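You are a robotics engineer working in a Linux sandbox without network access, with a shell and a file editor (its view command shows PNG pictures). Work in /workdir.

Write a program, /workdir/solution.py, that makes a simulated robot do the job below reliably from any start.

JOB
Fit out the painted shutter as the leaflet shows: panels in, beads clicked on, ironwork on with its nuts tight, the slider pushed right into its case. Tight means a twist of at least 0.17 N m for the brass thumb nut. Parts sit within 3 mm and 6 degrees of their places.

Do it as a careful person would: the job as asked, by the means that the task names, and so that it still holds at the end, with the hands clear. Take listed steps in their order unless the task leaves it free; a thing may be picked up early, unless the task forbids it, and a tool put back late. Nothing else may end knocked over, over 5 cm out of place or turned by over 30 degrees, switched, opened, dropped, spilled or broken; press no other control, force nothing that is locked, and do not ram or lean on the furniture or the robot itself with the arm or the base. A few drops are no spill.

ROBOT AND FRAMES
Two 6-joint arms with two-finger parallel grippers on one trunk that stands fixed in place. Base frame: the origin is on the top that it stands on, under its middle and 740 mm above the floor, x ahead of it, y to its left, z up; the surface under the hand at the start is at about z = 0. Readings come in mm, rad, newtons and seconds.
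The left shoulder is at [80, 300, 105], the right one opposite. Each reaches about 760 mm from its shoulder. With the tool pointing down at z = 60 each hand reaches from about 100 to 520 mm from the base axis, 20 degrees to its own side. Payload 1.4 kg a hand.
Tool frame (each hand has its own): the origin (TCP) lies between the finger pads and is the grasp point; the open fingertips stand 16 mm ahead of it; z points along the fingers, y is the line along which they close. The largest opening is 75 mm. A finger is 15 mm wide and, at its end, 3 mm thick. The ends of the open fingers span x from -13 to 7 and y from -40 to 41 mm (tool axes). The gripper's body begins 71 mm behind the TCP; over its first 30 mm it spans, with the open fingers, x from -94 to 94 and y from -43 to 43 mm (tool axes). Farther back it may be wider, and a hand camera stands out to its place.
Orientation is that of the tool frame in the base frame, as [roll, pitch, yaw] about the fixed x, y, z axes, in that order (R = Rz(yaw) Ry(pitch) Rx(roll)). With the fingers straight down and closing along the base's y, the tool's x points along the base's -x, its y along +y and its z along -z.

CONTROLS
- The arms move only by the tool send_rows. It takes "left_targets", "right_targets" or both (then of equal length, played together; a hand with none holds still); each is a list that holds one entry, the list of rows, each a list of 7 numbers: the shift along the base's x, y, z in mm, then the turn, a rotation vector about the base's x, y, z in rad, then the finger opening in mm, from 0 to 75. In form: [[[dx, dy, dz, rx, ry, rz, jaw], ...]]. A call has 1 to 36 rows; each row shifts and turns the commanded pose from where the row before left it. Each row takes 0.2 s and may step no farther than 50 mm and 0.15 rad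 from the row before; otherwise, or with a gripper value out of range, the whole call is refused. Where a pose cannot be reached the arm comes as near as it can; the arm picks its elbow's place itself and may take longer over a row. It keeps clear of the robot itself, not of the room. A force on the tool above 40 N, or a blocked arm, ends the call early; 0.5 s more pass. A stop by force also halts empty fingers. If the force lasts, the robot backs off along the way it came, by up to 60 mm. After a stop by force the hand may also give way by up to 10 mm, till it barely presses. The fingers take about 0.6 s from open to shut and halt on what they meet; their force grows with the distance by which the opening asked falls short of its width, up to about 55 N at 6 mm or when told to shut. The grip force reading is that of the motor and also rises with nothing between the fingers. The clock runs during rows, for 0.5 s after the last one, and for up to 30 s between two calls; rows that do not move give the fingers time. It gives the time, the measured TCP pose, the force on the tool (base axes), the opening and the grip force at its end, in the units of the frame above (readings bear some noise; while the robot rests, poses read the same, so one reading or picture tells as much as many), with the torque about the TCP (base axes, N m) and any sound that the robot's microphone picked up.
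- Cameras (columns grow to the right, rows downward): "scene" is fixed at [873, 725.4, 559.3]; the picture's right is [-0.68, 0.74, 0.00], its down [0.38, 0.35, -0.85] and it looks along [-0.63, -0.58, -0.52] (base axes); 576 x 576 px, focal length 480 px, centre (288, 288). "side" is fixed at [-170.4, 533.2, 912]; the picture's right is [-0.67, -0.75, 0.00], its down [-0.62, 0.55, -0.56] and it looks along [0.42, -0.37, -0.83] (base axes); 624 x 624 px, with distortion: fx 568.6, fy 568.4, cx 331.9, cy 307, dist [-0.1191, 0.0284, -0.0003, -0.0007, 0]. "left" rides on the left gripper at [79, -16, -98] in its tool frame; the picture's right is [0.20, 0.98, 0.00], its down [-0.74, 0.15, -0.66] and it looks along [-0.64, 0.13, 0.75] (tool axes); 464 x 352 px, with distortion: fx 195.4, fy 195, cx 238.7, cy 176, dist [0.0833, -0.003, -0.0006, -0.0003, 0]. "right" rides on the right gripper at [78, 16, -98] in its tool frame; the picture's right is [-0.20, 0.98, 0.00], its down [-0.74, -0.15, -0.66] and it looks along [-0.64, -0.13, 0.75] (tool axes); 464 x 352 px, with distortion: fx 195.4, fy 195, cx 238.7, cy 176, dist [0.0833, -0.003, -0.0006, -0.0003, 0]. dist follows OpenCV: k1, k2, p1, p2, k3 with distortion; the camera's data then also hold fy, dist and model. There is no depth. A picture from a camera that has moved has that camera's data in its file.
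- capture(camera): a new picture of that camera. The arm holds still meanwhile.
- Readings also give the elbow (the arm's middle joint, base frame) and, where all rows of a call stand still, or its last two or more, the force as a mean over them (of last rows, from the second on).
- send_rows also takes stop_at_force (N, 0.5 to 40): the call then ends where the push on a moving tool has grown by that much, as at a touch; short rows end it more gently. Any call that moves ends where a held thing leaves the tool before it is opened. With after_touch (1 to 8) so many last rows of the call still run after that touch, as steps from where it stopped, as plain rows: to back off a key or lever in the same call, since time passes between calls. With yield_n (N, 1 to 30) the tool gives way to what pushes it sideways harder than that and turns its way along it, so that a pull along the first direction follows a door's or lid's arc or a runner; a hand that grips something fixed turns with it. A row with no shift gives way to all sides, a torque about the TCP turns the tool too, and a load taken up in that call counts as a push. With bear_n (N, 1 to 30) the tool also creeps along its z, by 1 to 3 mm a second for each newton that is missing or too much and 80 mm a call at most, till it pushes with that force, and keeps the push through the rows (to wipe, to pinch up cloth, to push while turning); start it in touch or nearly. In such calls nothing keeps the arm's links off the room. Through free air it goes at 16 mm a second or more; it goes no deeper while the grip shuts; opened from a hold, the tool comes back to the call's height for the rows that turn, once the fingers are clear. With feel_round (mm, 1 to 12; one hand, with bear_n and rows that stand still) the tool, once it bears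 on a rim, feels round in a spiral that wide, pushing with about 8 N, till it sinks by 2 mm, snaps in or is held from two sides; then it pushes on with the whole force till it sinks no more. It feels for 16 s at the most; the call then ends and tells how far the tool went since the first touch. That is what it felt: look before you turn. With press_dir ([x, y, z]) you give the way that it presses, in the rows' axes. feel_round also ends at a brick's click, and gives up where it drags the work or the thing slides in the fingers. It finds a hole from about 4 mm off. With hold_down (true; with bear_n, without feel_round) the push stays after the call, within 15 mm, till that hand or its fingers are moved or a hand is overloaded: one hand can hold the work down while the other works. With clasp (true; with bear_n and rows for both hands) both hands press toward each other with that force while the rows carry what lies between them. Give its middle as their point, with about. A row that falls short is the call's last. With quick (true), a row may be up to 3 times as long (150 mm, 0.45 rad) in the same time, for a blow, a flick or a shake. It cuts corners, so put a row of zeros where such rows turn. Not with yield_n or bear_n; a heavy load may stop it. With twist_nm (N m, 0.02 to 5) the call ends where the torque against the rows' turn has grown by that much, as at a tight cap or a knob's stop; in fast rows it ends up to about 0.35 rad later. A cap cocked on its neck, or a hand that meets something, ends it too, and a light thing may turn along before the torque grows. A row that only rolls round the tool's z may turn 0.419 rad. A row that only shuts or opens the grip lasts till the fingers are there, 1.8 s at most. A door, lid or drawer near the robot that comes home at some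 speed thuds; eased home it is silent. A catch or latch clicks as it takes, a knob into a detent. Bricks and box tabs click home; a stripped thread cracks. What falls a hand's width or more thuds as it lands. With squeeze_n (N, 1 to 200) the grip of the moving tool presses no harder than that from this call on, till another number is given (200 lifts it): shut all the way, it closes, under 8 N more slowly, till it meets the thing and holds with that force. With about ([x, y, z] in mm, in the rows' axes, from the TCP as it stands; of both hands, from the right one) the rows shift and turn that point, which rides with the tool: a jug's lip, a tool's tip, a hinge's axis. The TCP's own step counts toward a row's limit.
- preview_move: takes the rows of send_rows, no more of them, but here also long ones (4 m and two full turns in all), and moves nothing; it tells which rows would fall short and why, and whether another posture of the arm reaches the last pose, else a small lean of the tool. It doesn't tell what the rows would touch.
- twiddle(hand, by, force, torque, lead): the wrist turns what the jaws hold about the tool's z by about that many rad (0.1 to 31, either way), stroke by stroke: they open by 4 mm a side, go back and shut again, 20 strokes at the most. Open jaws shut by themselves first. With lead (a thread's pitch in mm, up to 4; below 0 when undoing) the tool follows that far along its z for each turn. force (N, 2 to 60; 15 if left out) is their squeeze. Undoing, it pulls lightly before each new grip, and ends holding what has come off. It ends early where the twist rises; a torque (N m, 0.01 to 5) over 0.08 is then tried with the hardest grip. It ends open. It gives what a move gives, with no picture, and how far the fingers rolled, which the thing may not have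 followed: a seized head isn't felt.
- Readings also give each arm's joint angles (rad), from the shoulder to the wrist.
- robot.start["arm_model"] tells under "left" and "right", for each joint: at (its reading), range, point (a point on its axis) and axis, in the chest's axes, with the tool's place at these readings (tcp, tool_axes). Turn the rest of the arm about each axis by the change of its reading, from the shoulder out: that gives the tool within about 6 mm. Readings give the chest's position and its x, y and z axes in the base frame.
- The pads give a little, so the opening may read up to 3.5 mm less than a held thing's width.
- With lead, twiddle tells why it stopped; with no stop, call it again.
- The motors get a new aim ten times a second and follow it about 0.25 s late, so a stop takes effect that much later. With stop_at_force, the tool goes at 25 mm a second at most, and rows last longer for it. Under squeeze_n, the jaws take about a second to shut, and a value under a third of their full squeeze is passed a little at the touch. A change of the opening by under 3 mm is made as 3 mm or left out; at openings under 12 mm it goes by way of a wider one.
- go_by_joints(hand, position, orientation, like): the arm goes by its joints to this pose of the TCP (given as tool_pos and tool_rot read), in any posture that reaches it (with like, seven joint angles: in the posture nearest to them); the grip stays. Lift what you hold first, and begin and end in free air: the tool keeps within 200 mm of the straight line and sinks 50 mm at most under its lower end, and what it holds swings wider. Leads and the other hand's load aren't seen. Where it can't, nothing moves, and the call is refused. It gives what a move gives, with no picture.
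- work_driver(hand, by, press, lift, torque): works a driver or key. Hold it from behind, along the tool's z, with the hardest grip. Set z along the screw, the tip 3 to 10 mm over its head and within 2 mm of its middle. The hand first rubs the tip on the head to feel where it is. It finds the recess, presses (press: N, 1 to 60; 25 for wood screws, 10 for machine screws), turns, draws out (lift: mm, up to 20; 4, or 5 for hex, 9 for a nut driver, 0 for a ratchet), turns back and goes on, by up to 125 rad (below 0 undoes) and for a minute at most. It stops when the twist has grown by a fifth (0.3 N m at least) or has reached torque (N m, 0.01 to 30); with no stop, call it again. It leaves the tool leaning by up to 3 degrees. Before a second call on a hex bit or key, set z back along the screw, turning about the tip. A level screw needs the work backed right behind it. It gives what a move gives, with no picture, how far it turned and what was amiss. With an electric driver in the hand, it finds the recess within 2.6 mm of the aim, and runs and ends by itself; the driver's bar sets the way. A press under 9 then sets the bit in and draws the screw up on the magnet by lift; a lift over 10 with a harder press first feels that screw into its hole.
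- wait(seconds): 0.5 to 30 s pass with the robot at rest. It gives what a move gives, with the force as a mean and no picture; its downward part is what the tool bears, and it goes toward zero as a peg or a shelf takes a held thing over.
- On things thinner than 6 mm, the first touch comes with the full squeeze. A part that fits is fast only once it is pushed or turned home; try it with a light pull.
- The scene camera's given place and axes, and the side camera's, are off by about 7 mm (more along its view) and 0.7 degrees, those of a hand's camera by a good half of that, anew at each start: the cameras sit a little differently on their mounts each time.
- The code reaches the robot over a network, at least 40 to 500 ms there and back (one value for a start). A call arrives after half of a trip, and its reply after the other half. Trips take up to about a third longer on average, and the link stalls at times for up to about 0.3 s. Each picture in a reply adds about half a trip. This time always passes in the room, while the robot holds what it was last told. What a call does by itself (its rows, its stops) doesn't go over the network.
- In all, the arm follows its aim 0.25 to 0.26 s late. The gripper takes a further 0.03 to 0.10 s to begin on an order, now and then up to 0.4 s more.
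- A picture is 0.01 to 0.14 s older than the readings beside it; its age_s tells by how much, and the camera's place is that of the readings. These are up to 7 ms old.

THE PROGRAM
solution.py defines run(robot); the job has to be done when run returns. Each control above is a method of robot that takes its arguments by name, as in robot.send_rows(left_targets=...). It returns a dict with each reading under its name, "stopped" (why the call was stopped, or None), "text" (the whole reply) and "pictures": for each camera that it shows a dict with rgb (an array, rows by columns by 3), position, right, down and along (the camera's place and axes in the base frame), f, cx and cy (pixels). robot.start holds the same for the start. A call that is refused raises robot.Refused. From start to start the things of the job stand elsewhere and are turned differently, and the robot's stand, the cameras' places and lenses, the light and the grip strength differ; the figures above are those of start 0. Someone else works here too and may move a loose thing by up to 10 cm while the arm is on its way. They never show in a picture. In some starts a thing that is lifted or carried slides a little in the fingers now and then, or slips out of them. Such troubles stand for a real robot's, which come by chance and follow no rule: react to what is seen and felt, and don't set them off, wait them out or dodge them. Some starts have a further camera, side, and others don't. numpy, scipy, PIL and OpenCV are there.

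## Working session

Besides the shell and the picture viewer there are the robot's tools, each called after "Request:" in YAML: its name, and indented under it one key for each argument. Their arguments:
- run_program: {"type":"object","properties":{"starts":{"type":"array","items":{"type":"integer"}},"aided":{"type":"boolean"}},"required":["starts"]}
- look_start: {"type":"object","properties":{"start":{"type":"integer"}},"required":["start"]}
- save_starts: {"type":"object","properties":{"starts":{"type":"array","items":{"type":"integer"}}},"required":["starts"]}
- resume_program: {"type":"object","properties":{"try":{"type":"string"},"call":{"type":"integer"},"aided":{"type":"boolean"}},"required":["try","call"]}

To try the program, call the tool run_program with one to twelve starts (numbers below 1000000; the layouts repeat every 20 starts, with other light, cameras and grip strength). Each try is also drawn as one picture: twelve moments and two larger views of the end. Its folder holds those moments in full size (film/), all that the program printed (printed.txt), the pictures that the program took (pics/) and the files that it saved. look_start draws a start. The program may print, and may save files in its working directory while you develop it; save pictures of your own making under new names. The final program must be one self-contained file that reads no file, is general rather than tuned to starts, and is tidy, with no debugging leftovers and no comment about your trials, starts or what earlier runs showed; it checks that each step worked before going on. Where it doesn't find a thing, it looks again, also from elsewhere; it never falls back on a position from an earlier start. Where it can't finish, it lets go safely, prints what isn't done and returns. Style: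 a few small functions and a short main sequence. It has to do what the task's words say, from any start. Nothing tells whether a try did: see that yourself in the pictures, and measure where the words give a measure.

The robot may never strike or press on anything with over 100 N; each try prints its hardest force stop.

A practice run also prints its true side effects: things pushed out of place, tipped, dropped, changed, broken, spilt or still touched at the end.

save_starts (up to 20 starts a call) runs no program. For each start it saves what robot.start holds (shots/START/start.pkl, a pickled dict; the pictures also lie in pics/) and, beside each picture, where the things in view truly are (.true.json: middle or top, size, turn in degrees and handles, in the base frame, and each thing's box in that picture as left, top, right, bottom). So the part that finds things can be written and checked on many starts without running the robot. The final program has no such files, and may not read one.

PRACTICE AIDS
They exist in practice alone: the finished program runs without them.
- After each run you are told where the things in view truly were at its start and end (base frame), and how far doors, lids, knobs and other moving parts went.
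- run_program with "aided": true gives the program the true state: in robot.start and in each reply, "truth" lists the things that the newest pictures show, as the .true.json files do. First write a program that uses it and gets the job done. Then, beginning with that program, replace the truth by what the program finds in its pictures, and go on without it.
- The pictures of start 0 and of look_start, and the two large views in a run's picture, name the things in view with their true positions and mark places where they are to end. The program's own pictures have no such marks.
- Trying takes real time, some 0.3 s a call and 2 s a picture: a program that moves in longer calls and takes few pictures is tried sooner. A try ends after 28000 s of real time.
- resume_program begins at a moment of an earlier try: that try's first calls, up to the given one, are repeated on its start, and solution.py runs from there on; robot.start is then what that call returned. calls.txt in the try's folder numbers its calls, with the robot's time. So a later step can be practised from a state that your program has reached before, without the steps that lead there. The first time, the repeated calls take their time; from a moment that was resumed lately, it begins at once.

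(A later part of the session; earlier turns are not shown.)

```bash
cd /workdir && cat src/d_plan.py; cat src/dev.py
```

```text
# ---------------------------------------------------------------- planning

# The leaflet on its stand behind the board, and the wall at the bench's end.
ROOM = Shape([(np.vstack([box((240, 440), (-245, 245), [0]), box([340], (-245, 245), [290])]), ANY),
              (box((-900, 900), (-900, -765), (0, 900)), ANY)])
# The arms' feet and the camera mast, in the robot's axes.
TRUNK = Shape([(rod((60, y, 0), (60, y, 170), 48), ANY) for y in (300, -300)]
              + [(box((25, 97), (y - 102, y + 102), (0, 8)), ANY) for y in (300, -300)]
              + [(rod((0, 0, 0), (0, 0, 55), 55), ANY), (rod((0, 0, 0), (0, 0, 600), 25), ANY)])

RELAY = 2.5      # the cost of setting a part down on its way
SLIDE = 122      # how far outside its place the slider starts
# A part that is let go this many degrees from a stance topples into it.
LEAN = {"long bead": 30, "short bead": 30, "handle": 28, "nut": 14, "slider": 13}


class Grip:
    """A way to hold a part: the pads' place, the tool's turn and tilt when the part is rolled so, and the width held.

    A makeshift grip serves to move a part, but not to fit it.
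    """

    def __init__(self, point, roll, degrees, tilt, width, cost, makeshift):
        self.makeshift = makeshift
        self.pose = (shift(*point) @ turn(0, -np.radians(roll)) @ spot(0, 0, 0, degrees) @ turn(1, -np.radians(tilt))
                     @ DOWN @ shift(0, 0, -9))
        self.width, self.opening, self.cost = width, width + 12, cost + (tilt / (50 if roll else 30)) ** 2


def grips(point, turns, width, cost=0., tilts=range(-20, 41, 5), roll=0, makeshift=False):
    return [Grip(point, roll, degrees, tilt, width, cost, makeshift) for degrees in turns for tilt in tilts]


ALONG, ACROSS, WIDE = (0, 180), (90, 270), range(-45, 46, 5)
# A bead that lies on its side or its back is taken by the very fingertips, to be toppled.
BEAD_HOLDS = ((0, 10.5, 18, 0), (9.5, 7, 14, 90), (-9.5, 7, 14, -90), (0, -1, 18, 180))
BEAD_GRIPS = sum((grips((0, y, z), ALONG, width, roll=roll)
                  + sum((grips((x, y, z), ALONG, width, 1, range(-45, 46, 15), roll, True) for x in (-26, 26)), [])
                  for y, z, width, roll in BEAD_HOLDS), [])
GRIPS = {"panel": grips((0, 0, 20), ALONG, 40) + grips((0, 0, 20), ACROSS, 60, .3),
         "long bead": BEAD_GRIPS,
         "short bead": BEAD_GRIPS,
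         "hinge": grips((0, 29.6, 12), ALONG, 15) + grips((0, 29.6, 11), ACROSS, 51, .3),
         "case": grips((5, 0, 14), ALONG, 17),
         "handle": (grips((0, 0, 33), ALONG, 10) + grips((28, 0, 30), ALONG, 10, 1) + grips((-28, 0, 30), ALONG, 10, 1)
                    + grips((0, 3, 36.3), ALONG, 10, roll=102)),
         "nut": (grips((0, 0, 15), range(0, 360, 20), 24, tilts=(0, 10, 20, 30))
                 + grips((0, 1, 13.8), ACROSS, 24, tilts=WIDE, roll=90)
                 + grips((0, 0, 9), ACROSS, 24, tilts=WIDE, roll=180)
                 + grips((0, 0, 9), (0, 30, 60, 120, 150, 180, 210, 240, 300, 330), 24, tilts=[0], roll=180)),
         "slider": (grips((-41.5, 0, 28), range(0, 360, 30), 15.5, tilts=(0, 10, 20, 30))
                    + grips((-41.5, 2, 26.5), ACROSS, 15.5, tilts=WIDE, roll=82)
                    + grips((-41.5, -2, 26.5), ACROSS, 15.5, tilts=WIDE, roll=-82))}


# A finger at several heights z of the tool: how far it reaches back along x, and how thick it is.
SECTIONS = ((13, -6, 3), (7, -12, 4.5), (0, -20, 6), (-12, -31, 8), (-30, -48, 15), (-52, -55, 25))
FINGER = Shape([(np.vstack([box((5, back), (0, thick), [z]) for z, back, thick in some]), BLACK)
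                for some in (SECTIONS[:4], SECTIONS[3:])])


def hand_points(opening):
    """Points (x, y, z, radius) that cover the fingers, the hand, its camera and the wrist, in tool axes."""
    points = [(x, s * (opening / 2 + t), z, 0) for z, back, thick in SECTIONS for x in np.linspace(5, back, 3)
              for t in (0, thick) for s in (1, -1)]
    points += [(x, y, -83, 13) for x in np.linspace(opening / 3 - 108, 0, 4) for y in (-40, 0, 40)]
    return np.array(points + [(79, 16, -98, 20), (79, -16, -98, 20), (-44, 0, -130, 45)])


def clearance(arm, tool, opening, parts, load=None):
    """Least distance of the hand, the wrist and a part in the hand from all else."""
    hand = hand_points(opening)
    wrist = tool @ inv(FLANGE) @ turn(2, -arm.angles(tool)[5])
    points = np.vstack([carry(tool, hand[:, :3]), carry(wrist, [(55, 0, 0), (0, 0, 74)])])
    radii = np.r_[hand[:, 3], 50, 50]
    if load:
        points = np.vstack([points, carry(tool @ load.pose, load.shape.skin)])
        radii = np.r_[radii, np.zeros(len(load.shape.skin))]
    things = [(SHUTTER, np.eye(4)), (ROOM, np.eye(4)), (TRUNK, arm.stand @ inv(arm.foot))]
    near = [(p.shape, p.pose) for p in parts if norm(p.pose[:3, 3] - tool[:3, 3]) < p.shape.radius + 130]
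    gaps = [(shape.distance(carry(inv(pose), points)) - radii).min() for shape, pose in things + near]
    if near:
        x, y, z = carry(inv(tool), np.vstack([carry(pose, shape.skin) for shape, pose in near])).T
        gaps.append(FINGER.distance(np.c_[x, abs(y) - opening / 2, z]).min())
    return min(gaps)


def reach_cost(arm, tools):
    """0 where tool poses, and those a little above them, are well within reach; more toward its limits."""
    there, above = arm.angles(tools), arm.angles(shift(0, 0, 20) @ tools)
    spare = np.minimum(slack(there), slack(above))
    return np.where(spare > .015, 2 * ramp(spare, .15, .015) ** 2 + 5 * stretch(above), np.inf)


def room_cost(arm, tool, grip, parts):
    gap = clearance(arm, shift(0, 0, 6) @ tool, grip.opening, parts)
    cost = 4 * ramp(gap, 6, 0) + 20 * ramp(gap, 0, -10) + 2 * sum(apart(tool, bad) < 12 for bad in arm.shunned)
    return cost if arm.reaches(tool) else np.inf


def cheapest(choices, extra):
    """The least (cost, choice) of such pairs after a dearer reckoning adds extra(*choice) to each."""
    best = np.inf, None
    for cost, choice in sorted(choices, key=lambda pair: pair[0]):
        if cost >= best[0]:
            break
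        best = min(best, (cost + extra(*choice), choice), key=lambda pair: pair[0])
    return best


def stroke(arm, place, parts):
    """The longest run of tool poses, turning clockwise, along which a hand can turn a nut on its stud."""
    radial = np.degrees(np.arctan2(*(place - arm.stand)[1::-1, 3]))
    runs = [[]]
    for degrees in range(140, -141, -7):
        upright = spot(*place[:3, 3], radial + degrees) @ shift(0, 0, 3) @ GRIPS["nut"][0].pose
        tool = arm.leaned(upright)
        if (apart(tool, upright) < 3.5 and slack(arm.angles(tool)) > .02 and stretch(arm.angles(tool)) < .3
                and clearance(arm, tool, 34, parts) > 1 and arm.reaches(tool)):
            runs[-1].append(tool)
        else:
            runs.append([])
    return max(runs, key=len)


def transfer(arms, kind, source, places, parts, final=False):
    """The cheapest way (cost, (arm, grip, pose)) for one hand to bring a part from a pose to one of some places."""
    steep = -.2 if not final else -.99 if kind == "nut" else -.7
    ways = [g for g in GRIPS[kind] if source[2] @ g.pose[:, 2] < -.65 and abs(source[2] @ g.pose[:, 1]) < .5
            and places[0][2] @ g.pose[:, 2] < steep and not (final and g.makeshift)]
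    poses, choices = np.array([g.pose for g in ways]), []
    for arm in arms if ways else []:
        take = reach_cost(arm, source @ poses) + [g.cost for g in ways]
        if take.min() == np.inf:
            continue
        run = stroke(arm, places[0], parts) if final and kind == "nut" else []
        for pose in places:
            cost = take + reach_cost(arm, pose @ poses)
            if final and kind == "slider":
                cost += reach_cost(arm, pose @ shift(SLIDE, 0, 0) @ poses)
            if final and kind == "nut":    # it goes on early in a stroke, and the longer that is the better
                step = (pose @ poses)[:, :3, 1] @ np.array([t[:3, 1] for t in run]).reshape(-1, 3).T
                cost += np.where(step > .997, 14 / (len(run) - np.arange(len(run))), np.inf).min(1, initial=np.inf)
            choices += [(c, (arm, g, pose)) for c, g in zip(cost, ways) if c < np.inf]
    return cheapest(choices, lambda arm, g, pose: sum(room_cost(arm, p @ g.pose, g, parts) for p in (source, pose)))


def free_spots(arms, kind, roll, parts, margin=2):
    """Level places, clear of all else and away from the arms' feet, where a part can lie in a stance."""
    corners = carry(laid(kind, roll), SHAPES[kind].corners)
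    low, high = corners.min(0) - margin, corners.max(0) + margin
    sole = box(*(np.linspace(low[i], high[i], int((high[i] - low[i]) / 7) + 2) for i in (0, 1)), [3])
    things = [(p.shape, p.pose) for p in parts] + [(TRUNK, arms[0].stand @ inv(arms[0].foot))]
    for x, y in itertools.product((-215, -185, -90, 0, 90, 180), range(-400, 401, 40)):
        if min(norm(arm.stand[:2, 3] - (x, y)) for arm in arms) < 190:
            continue
        z = ground(np.array([[x, y, 0.]]))[0]
        for degrees in [0] if kind == "nut" else range(0, 180, 45):
            above = carry(spot(x, y, z, degrees), sole)
            if (SHUTTER.distance(above - (0, 0, 4)).max() < 0 and SHUTTER.distance(above).min() > 1.5
                    and all(thing.distance(carry(inv(there), np.vstack([above, above + 24 * UP]))).min() > 12
                            for thing, there in things)):
                yield from (spot(x, y, z, degrees + more) for more in range(0, 360, 45 if kind == "nut" else 180))


def toppling(kind, roll):
    """The next stance on the way to upright, and the roll at which the part is let go to fall into it."""
    toward = 90 if roll == 180 else 0
    return toward, toward + np.sign(roll) * LEAN.get(kind, 0)


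def plan(arms, part, place, parts):
    """The next move (cost, (arm, grip, pose)) for a part: to its place, or first to a spot on the way there."""
    kind, roll, others = part.kind, stance(part.kind, part.pose), [p for p in parts if p is not part]

    def onward(ground_pose, lying):
        source = ground_pose @ laid(kind, lying)
        if lying:
            return RELAY + transfer(arms, kind, source, [ground_pose @ laid(kind, toppling(kind, lying)[1])], others)[0]
        return transfer(arms, kind, source, variants(kind, place), others, True)[0]

    if entered(kind, part.pose, place):
        return transfer(arms, kind, part.pose, [min(variants(kind, place), key=lambda p: apart(p, part.pose))], others, True)
    best = transfer(arms, kind, part.pose, variants(kind, place), others, True)
    for lying, held_at, enough in [(*toppling(kind, roll), RELAY)] + [(roll, roll, 20)] * bool(roll):
        moves = []
        for pose in free_spots(arms, kind, lying, others, 8 if roll else 2) if best[0] > enough else []:
            cost, move = transfer(arms, kind, part.pose, [pose @ laid(kind, held_at)], others)
            way = sum(norm((pose - end)[:2, 3]) for end in (part.pose, place))
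            moves.append((cost + RELAY + way / 1000, (move, pose)))
        cost, choice = cheapest(moves, lambda _, pose: onward(pose, lying))
        if cost < best[0]:
            best = cost, choice[0]
    return best




# ======== DEV
import pickle, time, re, os, traceback
np.set_printoptions(precision=1,suppress=True,linewidth=200)
FILES={}
def out(name,mode='wb'):
    if name not in FILES: FILES[name]=open(name,mode)
    return FILES[name]
def keep(name,item): pickle.dump(item,out(name));out(name).flush()
def say(*a,end='\n'): print(*a,end=end,file=out('say.txt','w'),flush=True)
class Overtime(BaseException): pass
WALL=7000
def mm(T): return '('+' '.join('%.1f'%v for v in to_vector(T)*(1,1,1,57.3,57.3,57.3))+')'
def brief(arm):
    t=[l for l in arm.reply['text'].split('\n') if not re.match(r'(left|right)[_ ](tool|force|moment|grip|joint|elbow|mean)|chest|time_s|truth',l)]
    t=re.sub(r'; the commanded pose[^/]*| \((left|right) hand\)|the (left|right) tool |stopped in ','',' / '.join(t)).replace('the force on the tool changed by as much as was asked','FORCE')
    return 'F%s w%.1f %s'%(np.array(arm.read('force')),arm.read('gripper_width'),t[:200])
def light(r): return {**r,'pictures':{c:None for c in r.get('pictures',{})}}
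class Rec:
    def __init__(s,robot):
        s.r=robot; s.Refused=robot.Refused; s.start=robot.start; s.truth=robot.start.get('truth'); s.n=0; s.t0=time.time(); s.waited=s.sim=s.previews=0
        keep('log.stream',('start',{},light(robot.start)))
    def __getattr__(s,n):
        if n.startswith('__'): raise AttributeError(n)
        def f(**k):
            t=time.time()
            if t-s.t0>WALL: raise Overtime
            r=getattr(s.r,n)(**k)
            if n=='preview_move': s.previews+=1;return r
            r['wall']=time.time()-t; r['cpu']=time.process_time(); s.waited+=r['wall']; s.sim=r.get('time_s',s.sim)
            keep('log.stream',(n,k,light(r))); s.truth=r.get('truth',s.truth); s.n+=1
            return r
        return f
def snap(job):
    d=dict(parts=[(p.kind,p.pose,p.score,p.fitted) for p in job.parts],working=job.working and job.working.name,
      arms=[{k:v for k,v in vars(a).items() if k not in('robot','held','grasp','sounds','previewed')} for a in job.arms])
    for a in d['arms']: a['reply']={k:v for k,v in a['reply'].items() if k!='pictures'}
    return pickle.loads(pickle.dumps(d))
def restore(job,d):
    job.parts=[]
    for k,pose,sc,f in d['parts']:
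        p=Part(k,pose,sc);p.fitted=f;p.sure=True;job.parts.append(p)
    for a,v in zip(job.arms,d['arms']):
        vars(a).update(v)
        if a.name==d['working']:job.working=a
SNAPS={};LOOKS=[]
_learn=Arm.learn
def learn(arm,view,parts,**k):
    a=_learn(arm,view,parts,**k);view.look=dict(n=view.n,arm=arm.name,pose=view.pose.copy(),mount=arm.mount,gains=arm.gains,width=view.width,agreement=a,held=False,
        part=None,parts=[(q.kind,q.pose.copy(),q.fitted) for q in parts]);LOOKS.append(view.look)
    return a
Arm.learn=learn
def note_held(view,arm,parts):
    view.look.update(held=True,part=(arm.held.kind,arm.held.pose.copy(),arm.held.score),before=arm.taken.copy(),parts=[(q.kind,q.pose.copy(),q.fitted) for q in parts])
def note_part(views,p):
    for v in views:v.look.update(part=(p.kind,p.pose.copy(),p.score),parts=[q for q in v.look['parts'] if q[2] or q[0]!=p.kind or norm((q[1]-p.pose)[:3,3])>25])
def after_tight(job,arm):pass
TABLE={0: [873.0, 725.0, 559.0], 1: [1027.0, 992.0, 647.0], 2: [854.0, 797.0, 456.0], 3: [-318.0, 815.0, 563.0], 4: [-587.0, 935.0, 531.0], 5: [3.0, 67.0, 1156.0], 6: [961.0, 1674.0, 510.0], 7: [210.0, 1009.0, 592.0], 8: [-634.0, 1102.0, 386.0], 9: [-28.0, 1021.0, 346.0], 10: [-471.0, 1146.0, 544.0], 11: [-560.0, 1190.0, 486.0], 12: [-376.0, 1110.0, 614.0], 13: [933.0, 1055.0, 650.0], 14: [-586.0, 1020.0, 522.0], 15: [-360.0, 915.0, 499.0], 16: [7.0, -493.0, 1036.0], 17: [-269.0, 966.0, 570.0], 18: [217.0, 1426.0, 553.0], 19: [17.0, -571.0, 898.0]}
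def which(R): return min(TABLE,key=lambda s:norm(np.subtract(R.start["pictures"]["scene"]["position"],TABLE[s])))
_capture=Arm.capture
def capture(arm):
    v=_capture(arm);v.n=getattr(arm.robot,'n',0);return v
Arm.capture=capture
def run(robot):
    R=Rec(robot);t=time.process_time()
    try: main(R)
    except Overtime: say('OVERTIME');print('OVERTIME')
    except Exception: say(traceback.format_exc());print('CRASH')
    finally:
        import resource
        say('calls',R.n,'previews',R.previews,'cpu %.0f'%(time.process_time()-t),'waited %.0f'%R.waited,'wall %.0f'%(time.time()-R.t0),'sim',R.sim,'MB',resource.getrusage(0).ru_maxrss//1024)
        pickle.dump(SNAPS,open('snaps.pkl','wb'));pickle.dump(LOOKS,open('looks.pkl','wb'))
```

```bash
cd /workdir && cat src/e_job.py
```

```text
# ---------------------------------------------------------------- the job

# What the left hand looks at to see its side of the bench; mirrored for the right.
SIGHTS = [(120, 440), (150, 220), (40, 60), (-90, 0), (-150, 200), (-20, 320), (-130, 460)]
LEVELS = (BOARD, TOP + 8)    # about where loose parts lie: beside the shutter or on it
# Where a part that has caught is tried next: mm along the tool's x and y, and degrees about its z.
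PECKS = [(0, 0, 0), (0, 0, 0), (1.7, 0, 0), (-1.7, 0, 0), (0, 1.3, .4), (0, -1.3, -.4)]
# Degrees by which a part that is held by a round piece may turn about the tool's x and z.
WOBBLE = {"handle": (3, .3), "slider": (.7, 2.5)}
TIGHT = .23      # N m, with a margin for the wrist's friction


def track(view, arm, parts):
    """Finds the held part in the hand: near where it was taken, unless it has clearly slid."""
    tool, (roll, yaw) = view.pose @ inv(arm.mount), WOBBLE.get(arm.held.kind, (.7, .7))

    def fitted(slides, doubt, reaches):
        guesses = [Part(arm.held.kind, tool @ shift(x, 0, z) @ turn(1, a) @ arm.taken) for x, z, a in slides]
        return [fit_part([view], guess, parts, doubt, reaches, tool @ shift(0, 0, 9)) for guess in guesses]

    def merit(part):
        moved = to_vector(inv(tool) @ part.pose @ inv(arm.taken))
        return part.score - .03 * norm(moved[:3]) - .5 * norm(moved[3:])

    fits = fitted([(0, 0, 0), (2.2, 0, 0), (-2.2, 0, 0), (0, 2.2, 0), (0, -2.2, 0)],
                  spread((1.2, .3, .6), (roll, 1.5, yaw)), (5, 3, 2, 2))
    if max(fits, key=merit).score < .5:
        fits += fitted([(0, 0, 0), (0, 6, 0), (8, 0, 0), (-8, 0, 0), (0, 2, .2), (0, 2, -.2)],
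                       spread((4, .3, 3), (roll, 6, yaw)), (10, 7, 5, 3, 2, 2))
    best = max(fits, key=merit)
    arm.held.pose, arm.held.score = inv(tool) @ best.pose, best.score
    say("    track %.2f %.2f" % (fits[0].score, best.score), mm(arm.held.pose @ inv(arm.taken)))
    if best.score > max(fits[0].score + .15, .4):
        say("  SLID", mm(arm.held.pose @ inv(arm.taken)), "%.2f %.2f" % (fits[0].score, best.score))
        arm.taken = arm.held.pose


def twist(arm):
    return -np.dot(arm.read("moment"), arm.reading()[:3, 2])


def twist_withstood(arm):
    """Grips the nut and twists it harder and harder; tells whether the wrist's torque shows that it is tight."""
    arm.play([], 0, rest=1, squeeze_n=200)
    origin, torques = arm.reading(), []
    while len(torques) < 16 and arm.read("gripper_width") > 18:
        arm.play([origin @ turn(2, .03)], rest=1, origin=origin)
        torques.append(twist(arm))
        say("%.2f" % torques[-1], end=" ")
        if len(torques) > 2 and np.mean(torques[-2:]) > TIGHT + .04:
            return True
        if len(torques) == 4 and np.mean(torques[1:]) < .09:
            break
    return len(torques) == 16 and np.mean(torques[-4:]) > TIGHT


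class Job:
    def __init__(self, robot):
        self.robot, self.parts, self.sounds = robot, [], set()
        self.arms = [Arm(robot, name, self.sounds) for name in ("left", "right")]
        self.working = self.arms[1]

    def loose(self, kind):
        return [p for p in self.parts if p.kind == kind and not p.fitted]

    def fitted(self):
        return [p for p in self.parts if p.fitted]

    def others(self, part):
        return [p for p in self.parts if p is not part]

    def listed(self, part):
        return any(p.kind == part.kind and p.overlaps(part) for p in self.parts)

    # ------------------------------------------------------------ getting about

    def swing(self, arm, goal, jaw=None):
        """Goes to a pose by the lowest route that keeps clear of things."""
        ends, opening = (arm.reading(), arm.aim(goal)), max(arm.read("gripper_width"), jaw or 0)

        def gap(reading):
            return clearance(arm, arm.true(reading), opening, self.parts, arm.held)

        enough, ways = min(14, gap(ends[0]) - 1, gap(ends[1]) - 1), []
        for route in routes(*ends):
            ways.append((min(gap(between(A, B, t)) for A, B in zip([ends[0]] + route, route) for t in (.5, 1)), route))
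            if ways[-1][0] >= enough:
                break
        stopped = arm.play(max(ways, key=lambda way: way[0])[1], jaw)
        if stopped:
            raise Trouble(stopped)
        arm.settle(goal, 4, 2)

    def park(self, arm):
        self.swing(arm, arm.stand @ spot(0, 0, 0, 35 * arm.side) @ shift(210, 0, 150) @ turn(1, -.1) @ DOWN)

    def travel(self, arm, goal, jaw=None):
        if self.working is not arm:
            self.park(self.working)
        self.working = arm
        self.swing(arm, arm.leaned(goal), jaw)

    def rise(self, arm, height):
        arm.settle(arm.leaned(shift(0, 0, height) @ arm.tool()), 4, 3)

    # ------------------------------------------------------------ looking

    def look(self, arm):
        """Takes a picture, and refines the arm's model and the held part's pose by it."""
        view = arm.capture()
        arm.mask_hand(view)
        arm.learn(view, self.parts + ([Part(arm.held.kind, arm.tool() @ arm.held.pose)] if arm.held else []))
        if arm.held:
            track(view, arm, self.parts)
            note_held(view, arm, self.parts)
        return view

    def stations(self, arm, roll=0):
        """Tool poses from which this hand sees its side of the bench."""
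        for x, y in SIGHTS:
            x, y, _ = carry(inv(arm.stand), (x, y * arm.side, 0))
            radius = np.clip(np.hypot(x, y) - 70, 165, 430)
            tilt = np.clip((np.hypot(x, y) - radius - 25) / 250, -.2, .35)
            yield arm.stand @ turn(2, np.arctan2(y, x)) @ spot(radius, 0, 175, roll) @ turn(1, -tilt) @ DOWN

    def look_around(self, point):
        """Views of a spot from three sides, by the nearer hand."""
        arm = min(self.arms, key=lambda a: abs(norm(a.stand[:2, 3] - point[:2]) - 250))
        radial, views = np.degrees(np.arctan2(*(point - arm.stand[:3, 3])[1::-1])), []
        for roll in (70, 0, -70):
            poses = [spot(*point[:2], height, radial + share * roll) @ shift(out, 0, 0) @ turn(1, -tilt) @ DOWN
                     for share in (1, .5) for height in (105, 140)
                     for out, tilt in ((-45, .25), (-10, 0), (40, -.2), (-120, .45), (-200, .6))]
            pose = next((p for p in poses if slack(arm.angles(p)) > .05 and clearance(arm, p, 75, self.parts) > 20), None)
            if pose is not None:
                self.travel(arm, pose, 75)
                views.append(self.look(arm))
        return views or [self.look(arm)]

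    def scan(self, view, kinds, level=BOARD):
        """Takes the loose parts in view into the list; of those that overlap or are too many, the better seen stay."""
        kept = self.fitted()
        middle = np.r_[view.pose[:2, 3] + 180 * view.pose[:2, 2], level]
        found = [p for kind in kinds for p in detect(view, kind, middle, 270, kept) if p.whole and p.score > .5]
        for part in found:
            part.sure = part.score > .62 and part.pose[2, 2] > .998
            if "bead" in part.kind:
                part.pose = nearest_alike(part.kind, part.pose, spot(0, 0, 0, heading(part.pose)))
        for part in sorted(found + [p for p in self.parts if not p.fitted], key=lambda p: -p.score - p.shape.radius / 400):
            if sum(p.kind == part.kind for p in kept) < len(STEPS[part.kind]) and not any(part.overlaps(p) for p in kept):
                kept.append(part)
        self.parts = kept

    def locate(self, kind, guess):
        """Studies from several sides how a part that is not on the list lies, at or near a guessed pose."""
        fallen = Part(kind, resting(SHAPES[kind], guess, self.parts)[0])
        views, leads = self.look_around(fallen.middle()), []
        seen = [(p, view) for view in views for level in LEVELS
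                for p in detect(view, kind, (*fallen.middle()[:2], level), 170, self.fitted())]
        for part, view in sorted(seen, key=lambda pair: -pair[0].score):
            if not self.listed(part) and all(norm(part.middle() - p.middle()) > 4 for p, _ in leads):
                leads.append((part, view))
        found = [examine([view] + [v for v in views if v is not view], kind, part.pose, self.parts)
                 for part, view in leads[:3] + [(fallen, views[0])]]
        part = max((p for p in found if not self.listed(p)), key=lambda p: p.score, default=fallen)
        if .2 < part.score < .65:    # it may lean on something
            part = max([part] + [refit(views, kind, part.pose @ rolled(kind, roll), self.parts) for roll in range(30, 360, 30)],
                       key=lambda p: p.score - .04 * (p is not part))
        say("  locate", "%.2f" % part.score, self.robot.n, kind, len(views), " ".join("%.2f" % p.score for p in found), mm(part.pose))
        note_part(views, part)
        if part.score > .36:
            part.pose = nearest_alike(kind, part.pose, guess) if "bead" in kind else part.pose
            part.sure = part.studied = True
            self.parts.append(part)

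    def search(self, kind):
        """Looks over the whole bench, in more and more ways, till a loose part of this kind is found."""
        for roll, arm in itertools.product((65, -65, 0), sorted(self.arms, key=lambda a: a is not self.working)):
            for pose in self.stations(arm, roll):
                self.travel(arm, pose, 75)
                view = self.look(arm)
                for level in LEVELS:
                    self.scan(view, [kind], level)
                if self.loose(kind):
                    say("  search", self.robot.n, kind, roll, "%.2f" % self.loose(kind)[0].score, mm(self.loose(kind)[0].pose))
                    return

    def survey(self):
        """Finds the shutter, calibrates each arm on it and lists the loose parts."""
        pictures = self.robot.start["pictures"]
        shutter = shutter_match([View(pictures[c]) for c in ("scene", "side") if c in pictures], (350, 0), 600, range(-12, 13, 3))
        for arm in self.arms:
            arm.stand = inv(shutter) @ arm.foot
        for arm in self.arms:
            for roll in (0, 20, -20):
                views = []
                for pose in list(self.stations(arm, roll)):
                    self.travel(arm, pose, 75)
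                    views.append(arm.capture())
                if arm.calibrate(views, (2, 3, 1, 4, 5, 0, 6)):
                    break
            else:
                raise Trouble(f"the {arm.name} camera cannot make out the shutter")
            for view in views:
                self.scan(view, STEPS)

    # ------------------------------------------------------------ handling

    def confirm(self, arm, part, grip, thorough):
        """Looks at a loose part from near, and makes sure that it still lies about as expected."""
        view, others, doubtful = self.look(arm), self.others(part), thorough and not part.studied
        seen, rivals = refit([view], part.kind, part.pose, others), []
        if doubtful or thorough and seen.score < .4:
            rivals = [examine([view], part.kind, seen.pose, others)]
            rivals += detect(view, part.kind, part.pose[:3, 3], 140, self.fitted())
        for rival in rivals:
            rival.pose = nearest_alike(part.kind, rival.pose, part.pose)
            off = to_vector(inv(part.pose) @ rival.pose)
            if rival.score > max(.55, seen.score + .2) and norm(off[:3]) < 23 and norm(off[3:]) < .2:
                seen = rival
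        other_way = max([p.score for p in rivals if doubtful and p.overlaps(seen) and apart(p.pose, seen.pose) > 8], default=0)
        say("  confirm %d %.2f" % (self.robot.n, seen.score), mm(inv(part.pose) @ seen.pose), "%.2f" % other_way)
        note_part([view], seen)
        if seen.score < max(other_way, .4 if doubtful else .28) or apart(seen.pose, part.pose) > (25 if thorough else 12):
            arm.give_up(part.pose @ grip.pose, "it lies otherwise than it seemed")
        part.pose = seen.pose

    def pick(self, arm, part, grip):
        """Looks at a part twice on the way down and grips it, anew if the hand is drawn aside by that."""
        self.travel(arm, shift(0, 0, 45) @ part.pose @ grip.pose @ shift(0, 0, -10), 75)
        part.sure = False
        self.confirm(arm, part, grip, True)
        part.studied = False
        arm.move(arm.leaned(shift(0, 0, 12) @ part.pose @ grip.pose @ shift(0, 0, -10)), jaw=grip.opening, rest=1)
        self.confirm(arm, part, grip, False)
        goal = part.pose @ grip.pose
        arm.settle(goal @ shift(0, 0, -17), 1.2, 3)
        for last in (False, True):
            arm.settle(goal, 1.2, 5)
            before = arm.tool()
            say("  at grip", mm(inv(goal) @ before), end="")
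            if apart(before, goal) > 6:
                arm.give_up(goal, "the hand does not get to it")
            held = abs(arm.grip(0) - grip.width + .5) < 3.2
            say(" width", arm.read("gripper_width"), mm(inv(goal) @ arm.tool()))
            if held and (last or norm((inv(before) @ arm.tool())[[0, 2], 3]) < 1.1):
                break
            arm.grip(grip.opening)
            if not held:
                arm.give_up(goal, "the grip failed")
        self.parts.remove(part)
        part.pose = arm.taken = from_vector(to_vector(inv(arm.tool()) @ goal) * (1, 0, 1, 0, 1, 0)) @ inv(grip.pose)
        arm.held, arm.grasp = part, grip

    def release(self, arm):
        """Opens the fingers and draws them clear."""
        part, arm.held = arm.held, None
        part.pose = arm.tool() @ part.pose
        self.parts.append(part)
        sideways = arm.tool()[2, 2] > -.4
        arm.grip(arm.grasp.opening + 12 * sideways)
        arm.settle(arm.leaned(arm.tool() @ shift(0, 0, -45 if sideways else -20)), 4, 2)
        self.rise(arm, 30)
        arm.grip(75)
        return part

    def set_down(self, arm, pose, within=9):
        """Lifts the held part, carries it to a free spot and lets it go there."""
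        self.rise(arm, 30)
        self.travel(arm, shift(0, 0, 25) @ pose @ inv(arm.held.pose))
        self.look(arm)
        goal = pose @ inv(arm.held.pose)
        arm.settle(shift(0, 0, 7) @ goal, 2, 3)
        arm.move(shift(0, 0, -3) @ goal, stop_at_force=10)
        say("  set down", self.robot.n, mm(inv(pose) @ arm.tool() @ arm.held.pose), brief(arm))
        if apart(arm.tool(), goal) > within:
            arm.give_up(goal, "it cannot be set down there")
        part = self.release(arm)
        part.sure = pose[2, 2] > .999 and part.score > .4
        floor = carry(pose, part.shape.corners)[:, 2].min() - part.shape.corners[:, 2].min()
        lying = laid(part.kind, stance(part.kind, pose))
        part.pose = spot(*part.middle()[:2], floor, heading(part.pose)) @ shift(*-part.shape.middle[:2], 0) @ lying

    def insert(self, arm, place, peck):
        """Lines the held part up with its place and pushes it in, feeling for the way where it catches."""
        kind = arm.held.kind
        out, first, last = ENTRIES[kind]

        def tool_at(distance):
            return shift(*distance * out) @ place @ inv(arm.held.pose) @ spot(*peck[:2], 0, peck[2])

        def left():
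            say("  in?", self.robot.n, mm(inv(place) @ arm.tool() @ arm.held.pose), brief(arm))
            return way_to_go(kind, arm.tool() @ arm.held.pose, place) - last

        if not entered(kind, arm.tool() @ arm.held.pose, place):
            for distance, within in ((first + 12, 2), (first + 5, .8), (first + 2, .7)):
                self.look(arm)
                if arm.held.score < .25:
                    raise Trouble("it has turned in the fingers")
                arm.settle(arm.leaned(tool_at(distance)), within, 4)
            say("  hover", self.robot.n, mm(inv(place) @ arm.tool() @ arm.held.pose))
            self.sounds.clear()
            arm.move(tool_at(first - 2), stop_at_force=12)
        elif left() < 2.9:
            return True
        for feel in (0,) if kind == "handle" else (0, 3):
            if feel:
                arm.press(-out, 12, feel_round=feel)
                if abs(left()) < 3:
                    return True
            arm.move(tool_at(last - 3), stop_at_force=14)
            arm.press(-out, 10)
            if abs(left()) < 3:
                return True
        return False

    def drive_home(self, arm):
        """Clicks a bead on or pushes the slider to its stop, and then eases the push."""
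        def clicked():
            return any("snap" in sound for sound in self.sounds)

        kind = arm.held.kind
        for newtons in [18] if kind == "slider" else (18, 26, 30) if "bead" in kind else []:
            if kind == "slider" or not clicked():
                arm.press(-ENTRIES[kind][0], newtons)
                say("  pressed", newtons, (arm.tool() @ arm.held.pose)[:3, 3], brief(arm))
        arm.press(-ENTRIES[kind][0], 1)
        return "bead" not in kind or clicked()

    def tighten(self, arm, place):
        """Runs the nut down, stroke by stroke, till it withstands a measured twist."""
        run = [arm.aim(tool) for tool in stroke(arm, place, self.parts)]
        if not run:
            return False

        def nearest():
            return int(np.argmin([apart(arm.reading(), reading) for reading in run]))

        nut, arm.held, tight, empty = arm.held, None, False, 0
        say("  stroke", len(run), nearest(), end=" ")
        for k in range(750 // len(run)):
            ahead = [arm.reading()] + run[nearest()::3]
            stopped = arm.play(ahead, 0, squeeze_n=45, twist_nm=.1, quick=True)
            empty = 0 if arm.read("gripper_width") > 18 else empty + 1
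            down, origin = stopped or empty or twist(arm) > .15, arm.reading() if stopped else ahead[-1]
            if down:
                say("\n  stop", k, "%.2f" % twist(arm), mm(inv(run[nearest()]) @ arm.reading()), brief(arm)[:90], end=" ")
            arm.play([origin] + run[nearest()::-3] + run[:1], 36, origin=origin, quick=True)
            if down:
                arm.settle(arm.true(run[0]), 1, 3)
                tight = twist_withstood(arm)
            if tight or empty == 3:
                break
        say("strokes", k, tight, self.sounds)
        after_tight(self, arm)
        arm.play([], 36, rest=1, squeeze_n=200)
        arm.held = nut
        return tight

    def sits(self, part, place, views):
        part.pose = place
        fit_part(views, part, self.others(part), spread((1.2, 1.2, .4), (.4, .4, 1.2)))
        say("  result %d %.2f %.2f" % (self.robot.n, part.score, inside_score(views, part)), mm(inv(place) @ part.pose))
        note_part(views, part)
        return part.score * inside_score(views, part) > .33 and apart(part.pose, place) < 3

    def put(self, arm, place):
        """Puts the held part in its place, makes it fast there and checks how it sits."""
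        kind = arm.held.kind
        out, first, _ = ENTRIES[kind]
        if not entered(kind, arm.tool() @ arm.held.pose, place):
            self.rise(arm, 30)
            self.travel(arm, shift(*(first + 20) * out + 20 * (UP - out * out[2])) @ place @ inv(arm.held.pose))
        for peck in PECKS[:3] if "bead" in kind else PECKS:
            if self.insert(arm, place, peck) and self.drive_home(arm):
                fast = kind != "nut" or self.tighten(arm, place)
                part = self.release(arm)
                part.fitted = fast and (self.sits(part, place, [self.look(arm)])
                                        or self.sits(part, place, self.look_around(place[:3, 3])))
                if not part.fitted:
                    raise Trouble("it does not sit fast in its place")
                return
            arm.settle(shift(*(first + 8) * out) @ place @ inv(arm.held.pose), 3, 2)
        goal = place @ inv(arm.held.pose)
        if "bead" in kind:    # then its groove is taken to face up
            arm.held.pose = arm.taken = arm.taken @ rolled(kind, 180)
        arm.give_up(goal, "it does not go in")

    def free_hand(self):
        """After a mishap: sets down what the hand still holds, or finds what it has lost."""
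        arm = self.working
        if arm.held:
            kind, back = arm.held.kind, inv(arm.held.pose)
            roll = stance(kind, DOWN @ arm.held.pose)
            poses = [s @ laid(kind, roll) for s in free_spots(self.arms, kind, roll, self.parts)]
            spots = [(norm((p @ back - arm.tool())[:2, 3]) / 100 + float(reach_cost(arm, p @ back)), (p,)) for p in poses]
            _, choice = cheapest(spots, lambda pose: room_cost(arm, pose @ back, arm.grasp, self.parts))
            if choice:
                self.set_down(arm, *choice, 30)
            else:
                arm.move(shift(0, 0, -150) @ arm.tool(), stop_at_force=10)
                self.release(arm)
        else:
            self.rise(arm, 30)
        if arm.lost:
            self.locate(*arm.lost)
            arm.lost = None

    def next_part(self, kind, place):
        """The loose part of this kind that is nearest to a place, once it is known how it lies."""
        for _ in range(6):
            if not self.loose(kind):
                self.search(kind)
            part = min(self.loose(kind), key=lambda p: norm((p.pose - place)[:2, 3]), default=None)
            if part is None:
                break
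            if part.sure:
                return part
            self.parts.remove(part)
            self.locate(kind, part.pose)

    def fit(self, kind, place):
        """Brings a part of this kind to its place, by way of other spots where one grip won't do."""
        mishap = None
        self.sounds.clear()
        for _ in range(24):
            try:
                if mishap:
                    self.free_hand()
                mishap, part = None, self.next_part(kind, place)
                if part is None:
                    break
                cost, move = plan(self.arms, part, place, self.parts)
                if move is None:
                    part.sure = False
                    raise Trouble("it is out of reach")
                arm, grip, pose = move
                say(kind, self.robot.n, arm.name, "tilt %.0f" % np.degrees(np.arccos(-(part.pose @ grip.pose)[2, 2].clip(-1, 1))), "cost %.1f" % cost, mm(part.pose), "->", mm(pose))
                self.pick(arm, part, grip)
                if norm((pose - place)[:3, 3]) < 1:
                    return self.put(arm, pose)
                self.set_down(arm, pose)
            except Trouble as trouble:
                mishap = trouble
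                say("  TROUBLE", self.robot.n, trouble, brief(self.working))
        raise Trouble(mishap or "it was not found")
```

```bash
cd /workdir; cat ed.py off.py sy.sh t40.py rp.py
```

```text
def sub(path,old,new,count=1):
    s=open(path).read();assert s.count(old)>=1,(path,old);open(path,'w').write(s.replace(old,new,count))
A,B,C,D,J=['/workdir/src/'+n for n in('a_model.py','b_vision.py','c_arm.py','d_plan.py','e_job.py')]
import sys,pickle,time,types
sys.path.insert(0,'/workdir')
import lg,lay
src=''.join(open(f'/workdir/src/{n}.py').read() for n in ('a_model','b_vision','c_arm','d_plan','e_job'))
exec(compile(src,'src','exec'))
np.set_printoptions(precision=1,suppress=True,linewidth=170)
def say(*a,end='\n'):print(*a,end=end)
class Fake:
    def __init__(s,start): s.start=start
    def capture(s,camera): return {'pictures':{camera:s.pic}}
def survey(run,start):
    L=pickle.load(open(lg.rundir(run,start)+'/log.pkl','rb'));R=Fake(L[0][2])
    arms={n:Arm(R,n,set()) for n in('left','right')};views={'left':[],'right':[],'scene':[]}
    for n,k,r in L:
        if 'left_tool_pos' in r:last=r
        if n=='capture':
            c=k['camera'];R.pic=r['pictures'][c]
            if c in arms: arms[c].reply=last;views[c].append(arms[c].capture())
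            else: views[c].append(View(R.pic))
    return R,arms,views
def frame_truth(i):
    lb=[t['centre'] for t in lay.truth(i%20) if t['name'].startswith('long')]
    return min(c[0] for c in lb)+25,lb[0][1]+305
def overlay(view,parts=(),s=2,held=None,mount=None,shutter=True):
    im=cv2.resize((255*(view.rgb/255)**.75).astype(np.uint8),None,fx=s,fy=s,interpolation=cv2.INTER_CUBIC)
    back=inv(view.pose);scene=[(SHUTTER,back)]+[(p.shape,back@p.pose) for p in parts]
    if held is not None: scene.append((held.shape,inv(mount)@held.pose))
    for k,(sh,po) in enumerate(scene):
        if k==0 and not shutter: continue
        pts=outline(view,sh,po,scene,False)[0]
        for u in (view.pixels(pts)+.5)*s-.5:
            cv2.circle(im,(int(round(u[0])),int(round(u[1]))),0 if s<3 else 1,(0,255,0) if k==0 else (255,0,255),-1)
    return im
def mm(T): return '('+' '.join('%.1f'%v for v in to_vector(T)*(1,1,1,57.3,57.3,57.3))+')'
#!/bin/sh
# sy.sh RUN START [pattern to drop]
grep -v -E "track|search .* \[\]|^  File|^    |Traceback|${3:-zzzz}" /workdir/runs/$(printf %03d $1)_start$2/say.txt | sed -e 's/-0\.0\b/0/g; s/\b0\.0\b/0/g; s/  */ /g' | cut -c1-${W:-190}
"""tumbled on logged locates: run:start:n:kind ..."""
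from rp import *
def views_at(r,n):
    ns=[k for k in sorted(r.K) if k<=n and r.K[k]['part'] and np.allclose(r.K[k]['part'][1],r.K[n]['part'][1])][-3:]
    G=[r.get(k) for k in ns];return [g[0] for g in G],G[-1][1],G[-1][2],ns
if __name__=='__main__':
  ims=[];labels=[]
  for a in sys.argv[1:]:
    run,st,n,*xy=map(int,a.split(':'));r=Run(run,st);views,parts,p,ns=views_at(r,n);t=time.time();views=[v.without(parts,p.shape.materials[0]) for v in views]
    F=tumbled(views,p.kind,np.array(xy,float) if xy else p.middle(),parts);b=max(F,key=lambda q:q.score)
    print(a,p.kind,'%.2f'%p.score,'%.1fs'%(time.time()-t),' '.join("%.2f/%.1f"%(q.score,q.share) for q in F),mm(b.pose))
    for v,k in zip(views,ns):ims.append(detail(v,parts,b,None,w=220,size=(400,300)));labels.append('%d:%d'%(st,k))
  lg.sheet(ims,'v/a.png',cols=3,labels=labels)
from off import *
class Run:
    def __init__(s,run,st=None):
        s.d=lg.rundir(run,st);s.L=lg.log(run,st);s.K={k['n']:k for k in pickle.load(open(s.d+'/looks.pkl','rb'))}
    def get(s,n):
        k=s.K[n];v=View(s.L[n][2]['pictures'][k['arm']]);v.pose=k['pose'].copy();v.width=k['width'];v.rgb*=k.get('gains',1)
        arm=Arm.__new__(Arm);arm.mount=k['mount'];arm.side=1 if k['arm']=='left' else -1;arm.mask_hand(v)
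        parts=[]
        for kind,pose,f in k['parts']:
            parts.append(Part(kind,pose));parts[-1].fitted=f
        p=k['part'] and Part(*k['part'])
        return v,parts,p,(k['mount'] if k['held'] else None)
    def index(s):
        print(' '.join('%d:%s%s%.2f'%(n,k['part'][0][:2],'H' if k['held'] else '',k['part'][2]) for n,k in s.K.items() if k['part']))
def detail(v,parts,p,mount,S=2,w=None,size=(620,470),gam=.65,dots=True):
    back=inv(v.pose);scene=[(SHUTTER,back)]+[(q.shape,back@q.pose) for q in parts];which=[0]+[i+1 for i,q in enumerate(parts) if q.fitted]
    c=v.centre
    if p:
        scene.append((p.shape,(back if mount is None else inv(mount))@p.pose));which.append(len(scene)-1)
        if w:c=v.pixels(scene[-1][1][:3,3])
    S=size[0]/(w or 464);M=np.array([[S,0,size[0]/2-S*c[0]],[0,S,size[1]/2-S*c[1]]])
    im=cv2.warpAffine((255*(v.rgb/255)**gam*(.75+.25*v.free[...,None])).astype(np.uint8),M,size,flags=cv2.INTER_CUBIC)
    for i in which if dots else []:
        pts,nrm,mv,sides,fl=outline(v,*scene[i],scene,bool(p) and i==len(scene)-1);u=v.pixels(pts);off,mer=find_edges(v,u,nrm,sides,2)
        for q,o,m,n in zip(u,off,mer,nrm):
            a=tuple(np.rint(M@np.r_[q,1]).astype(int));own=p and i==len(scene)-1
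            cv2.circle(im,a,1,((0,255,0) if own else (0,160,255)) if m>.35 else (255,255,0) if m>0 else (255,0,255),-1)
            if m>0 and abs(o)>.7:cv2.line(im,a,tuple(np.rint(M@np.r_[q+o*n,1]).astype(int)),(255,255,255))
    return im
def show(r,ns,path='v/a.png',cols=3,**k):
    lg.sheet([detail(*r.get(n),**k) for n in ns],path,cols=cols,labels=ns)
if __name__=='__main__':
    r=Run(int(sys.argv[1]),int(sys.argv[2]))
    if len(sys.argv)>3: show(r,[int(a) for a in sys.argv[3].split(',')],w=int(sys.argv[4]) if len(sys.argv)>4 else None)
    else: r.index()
```

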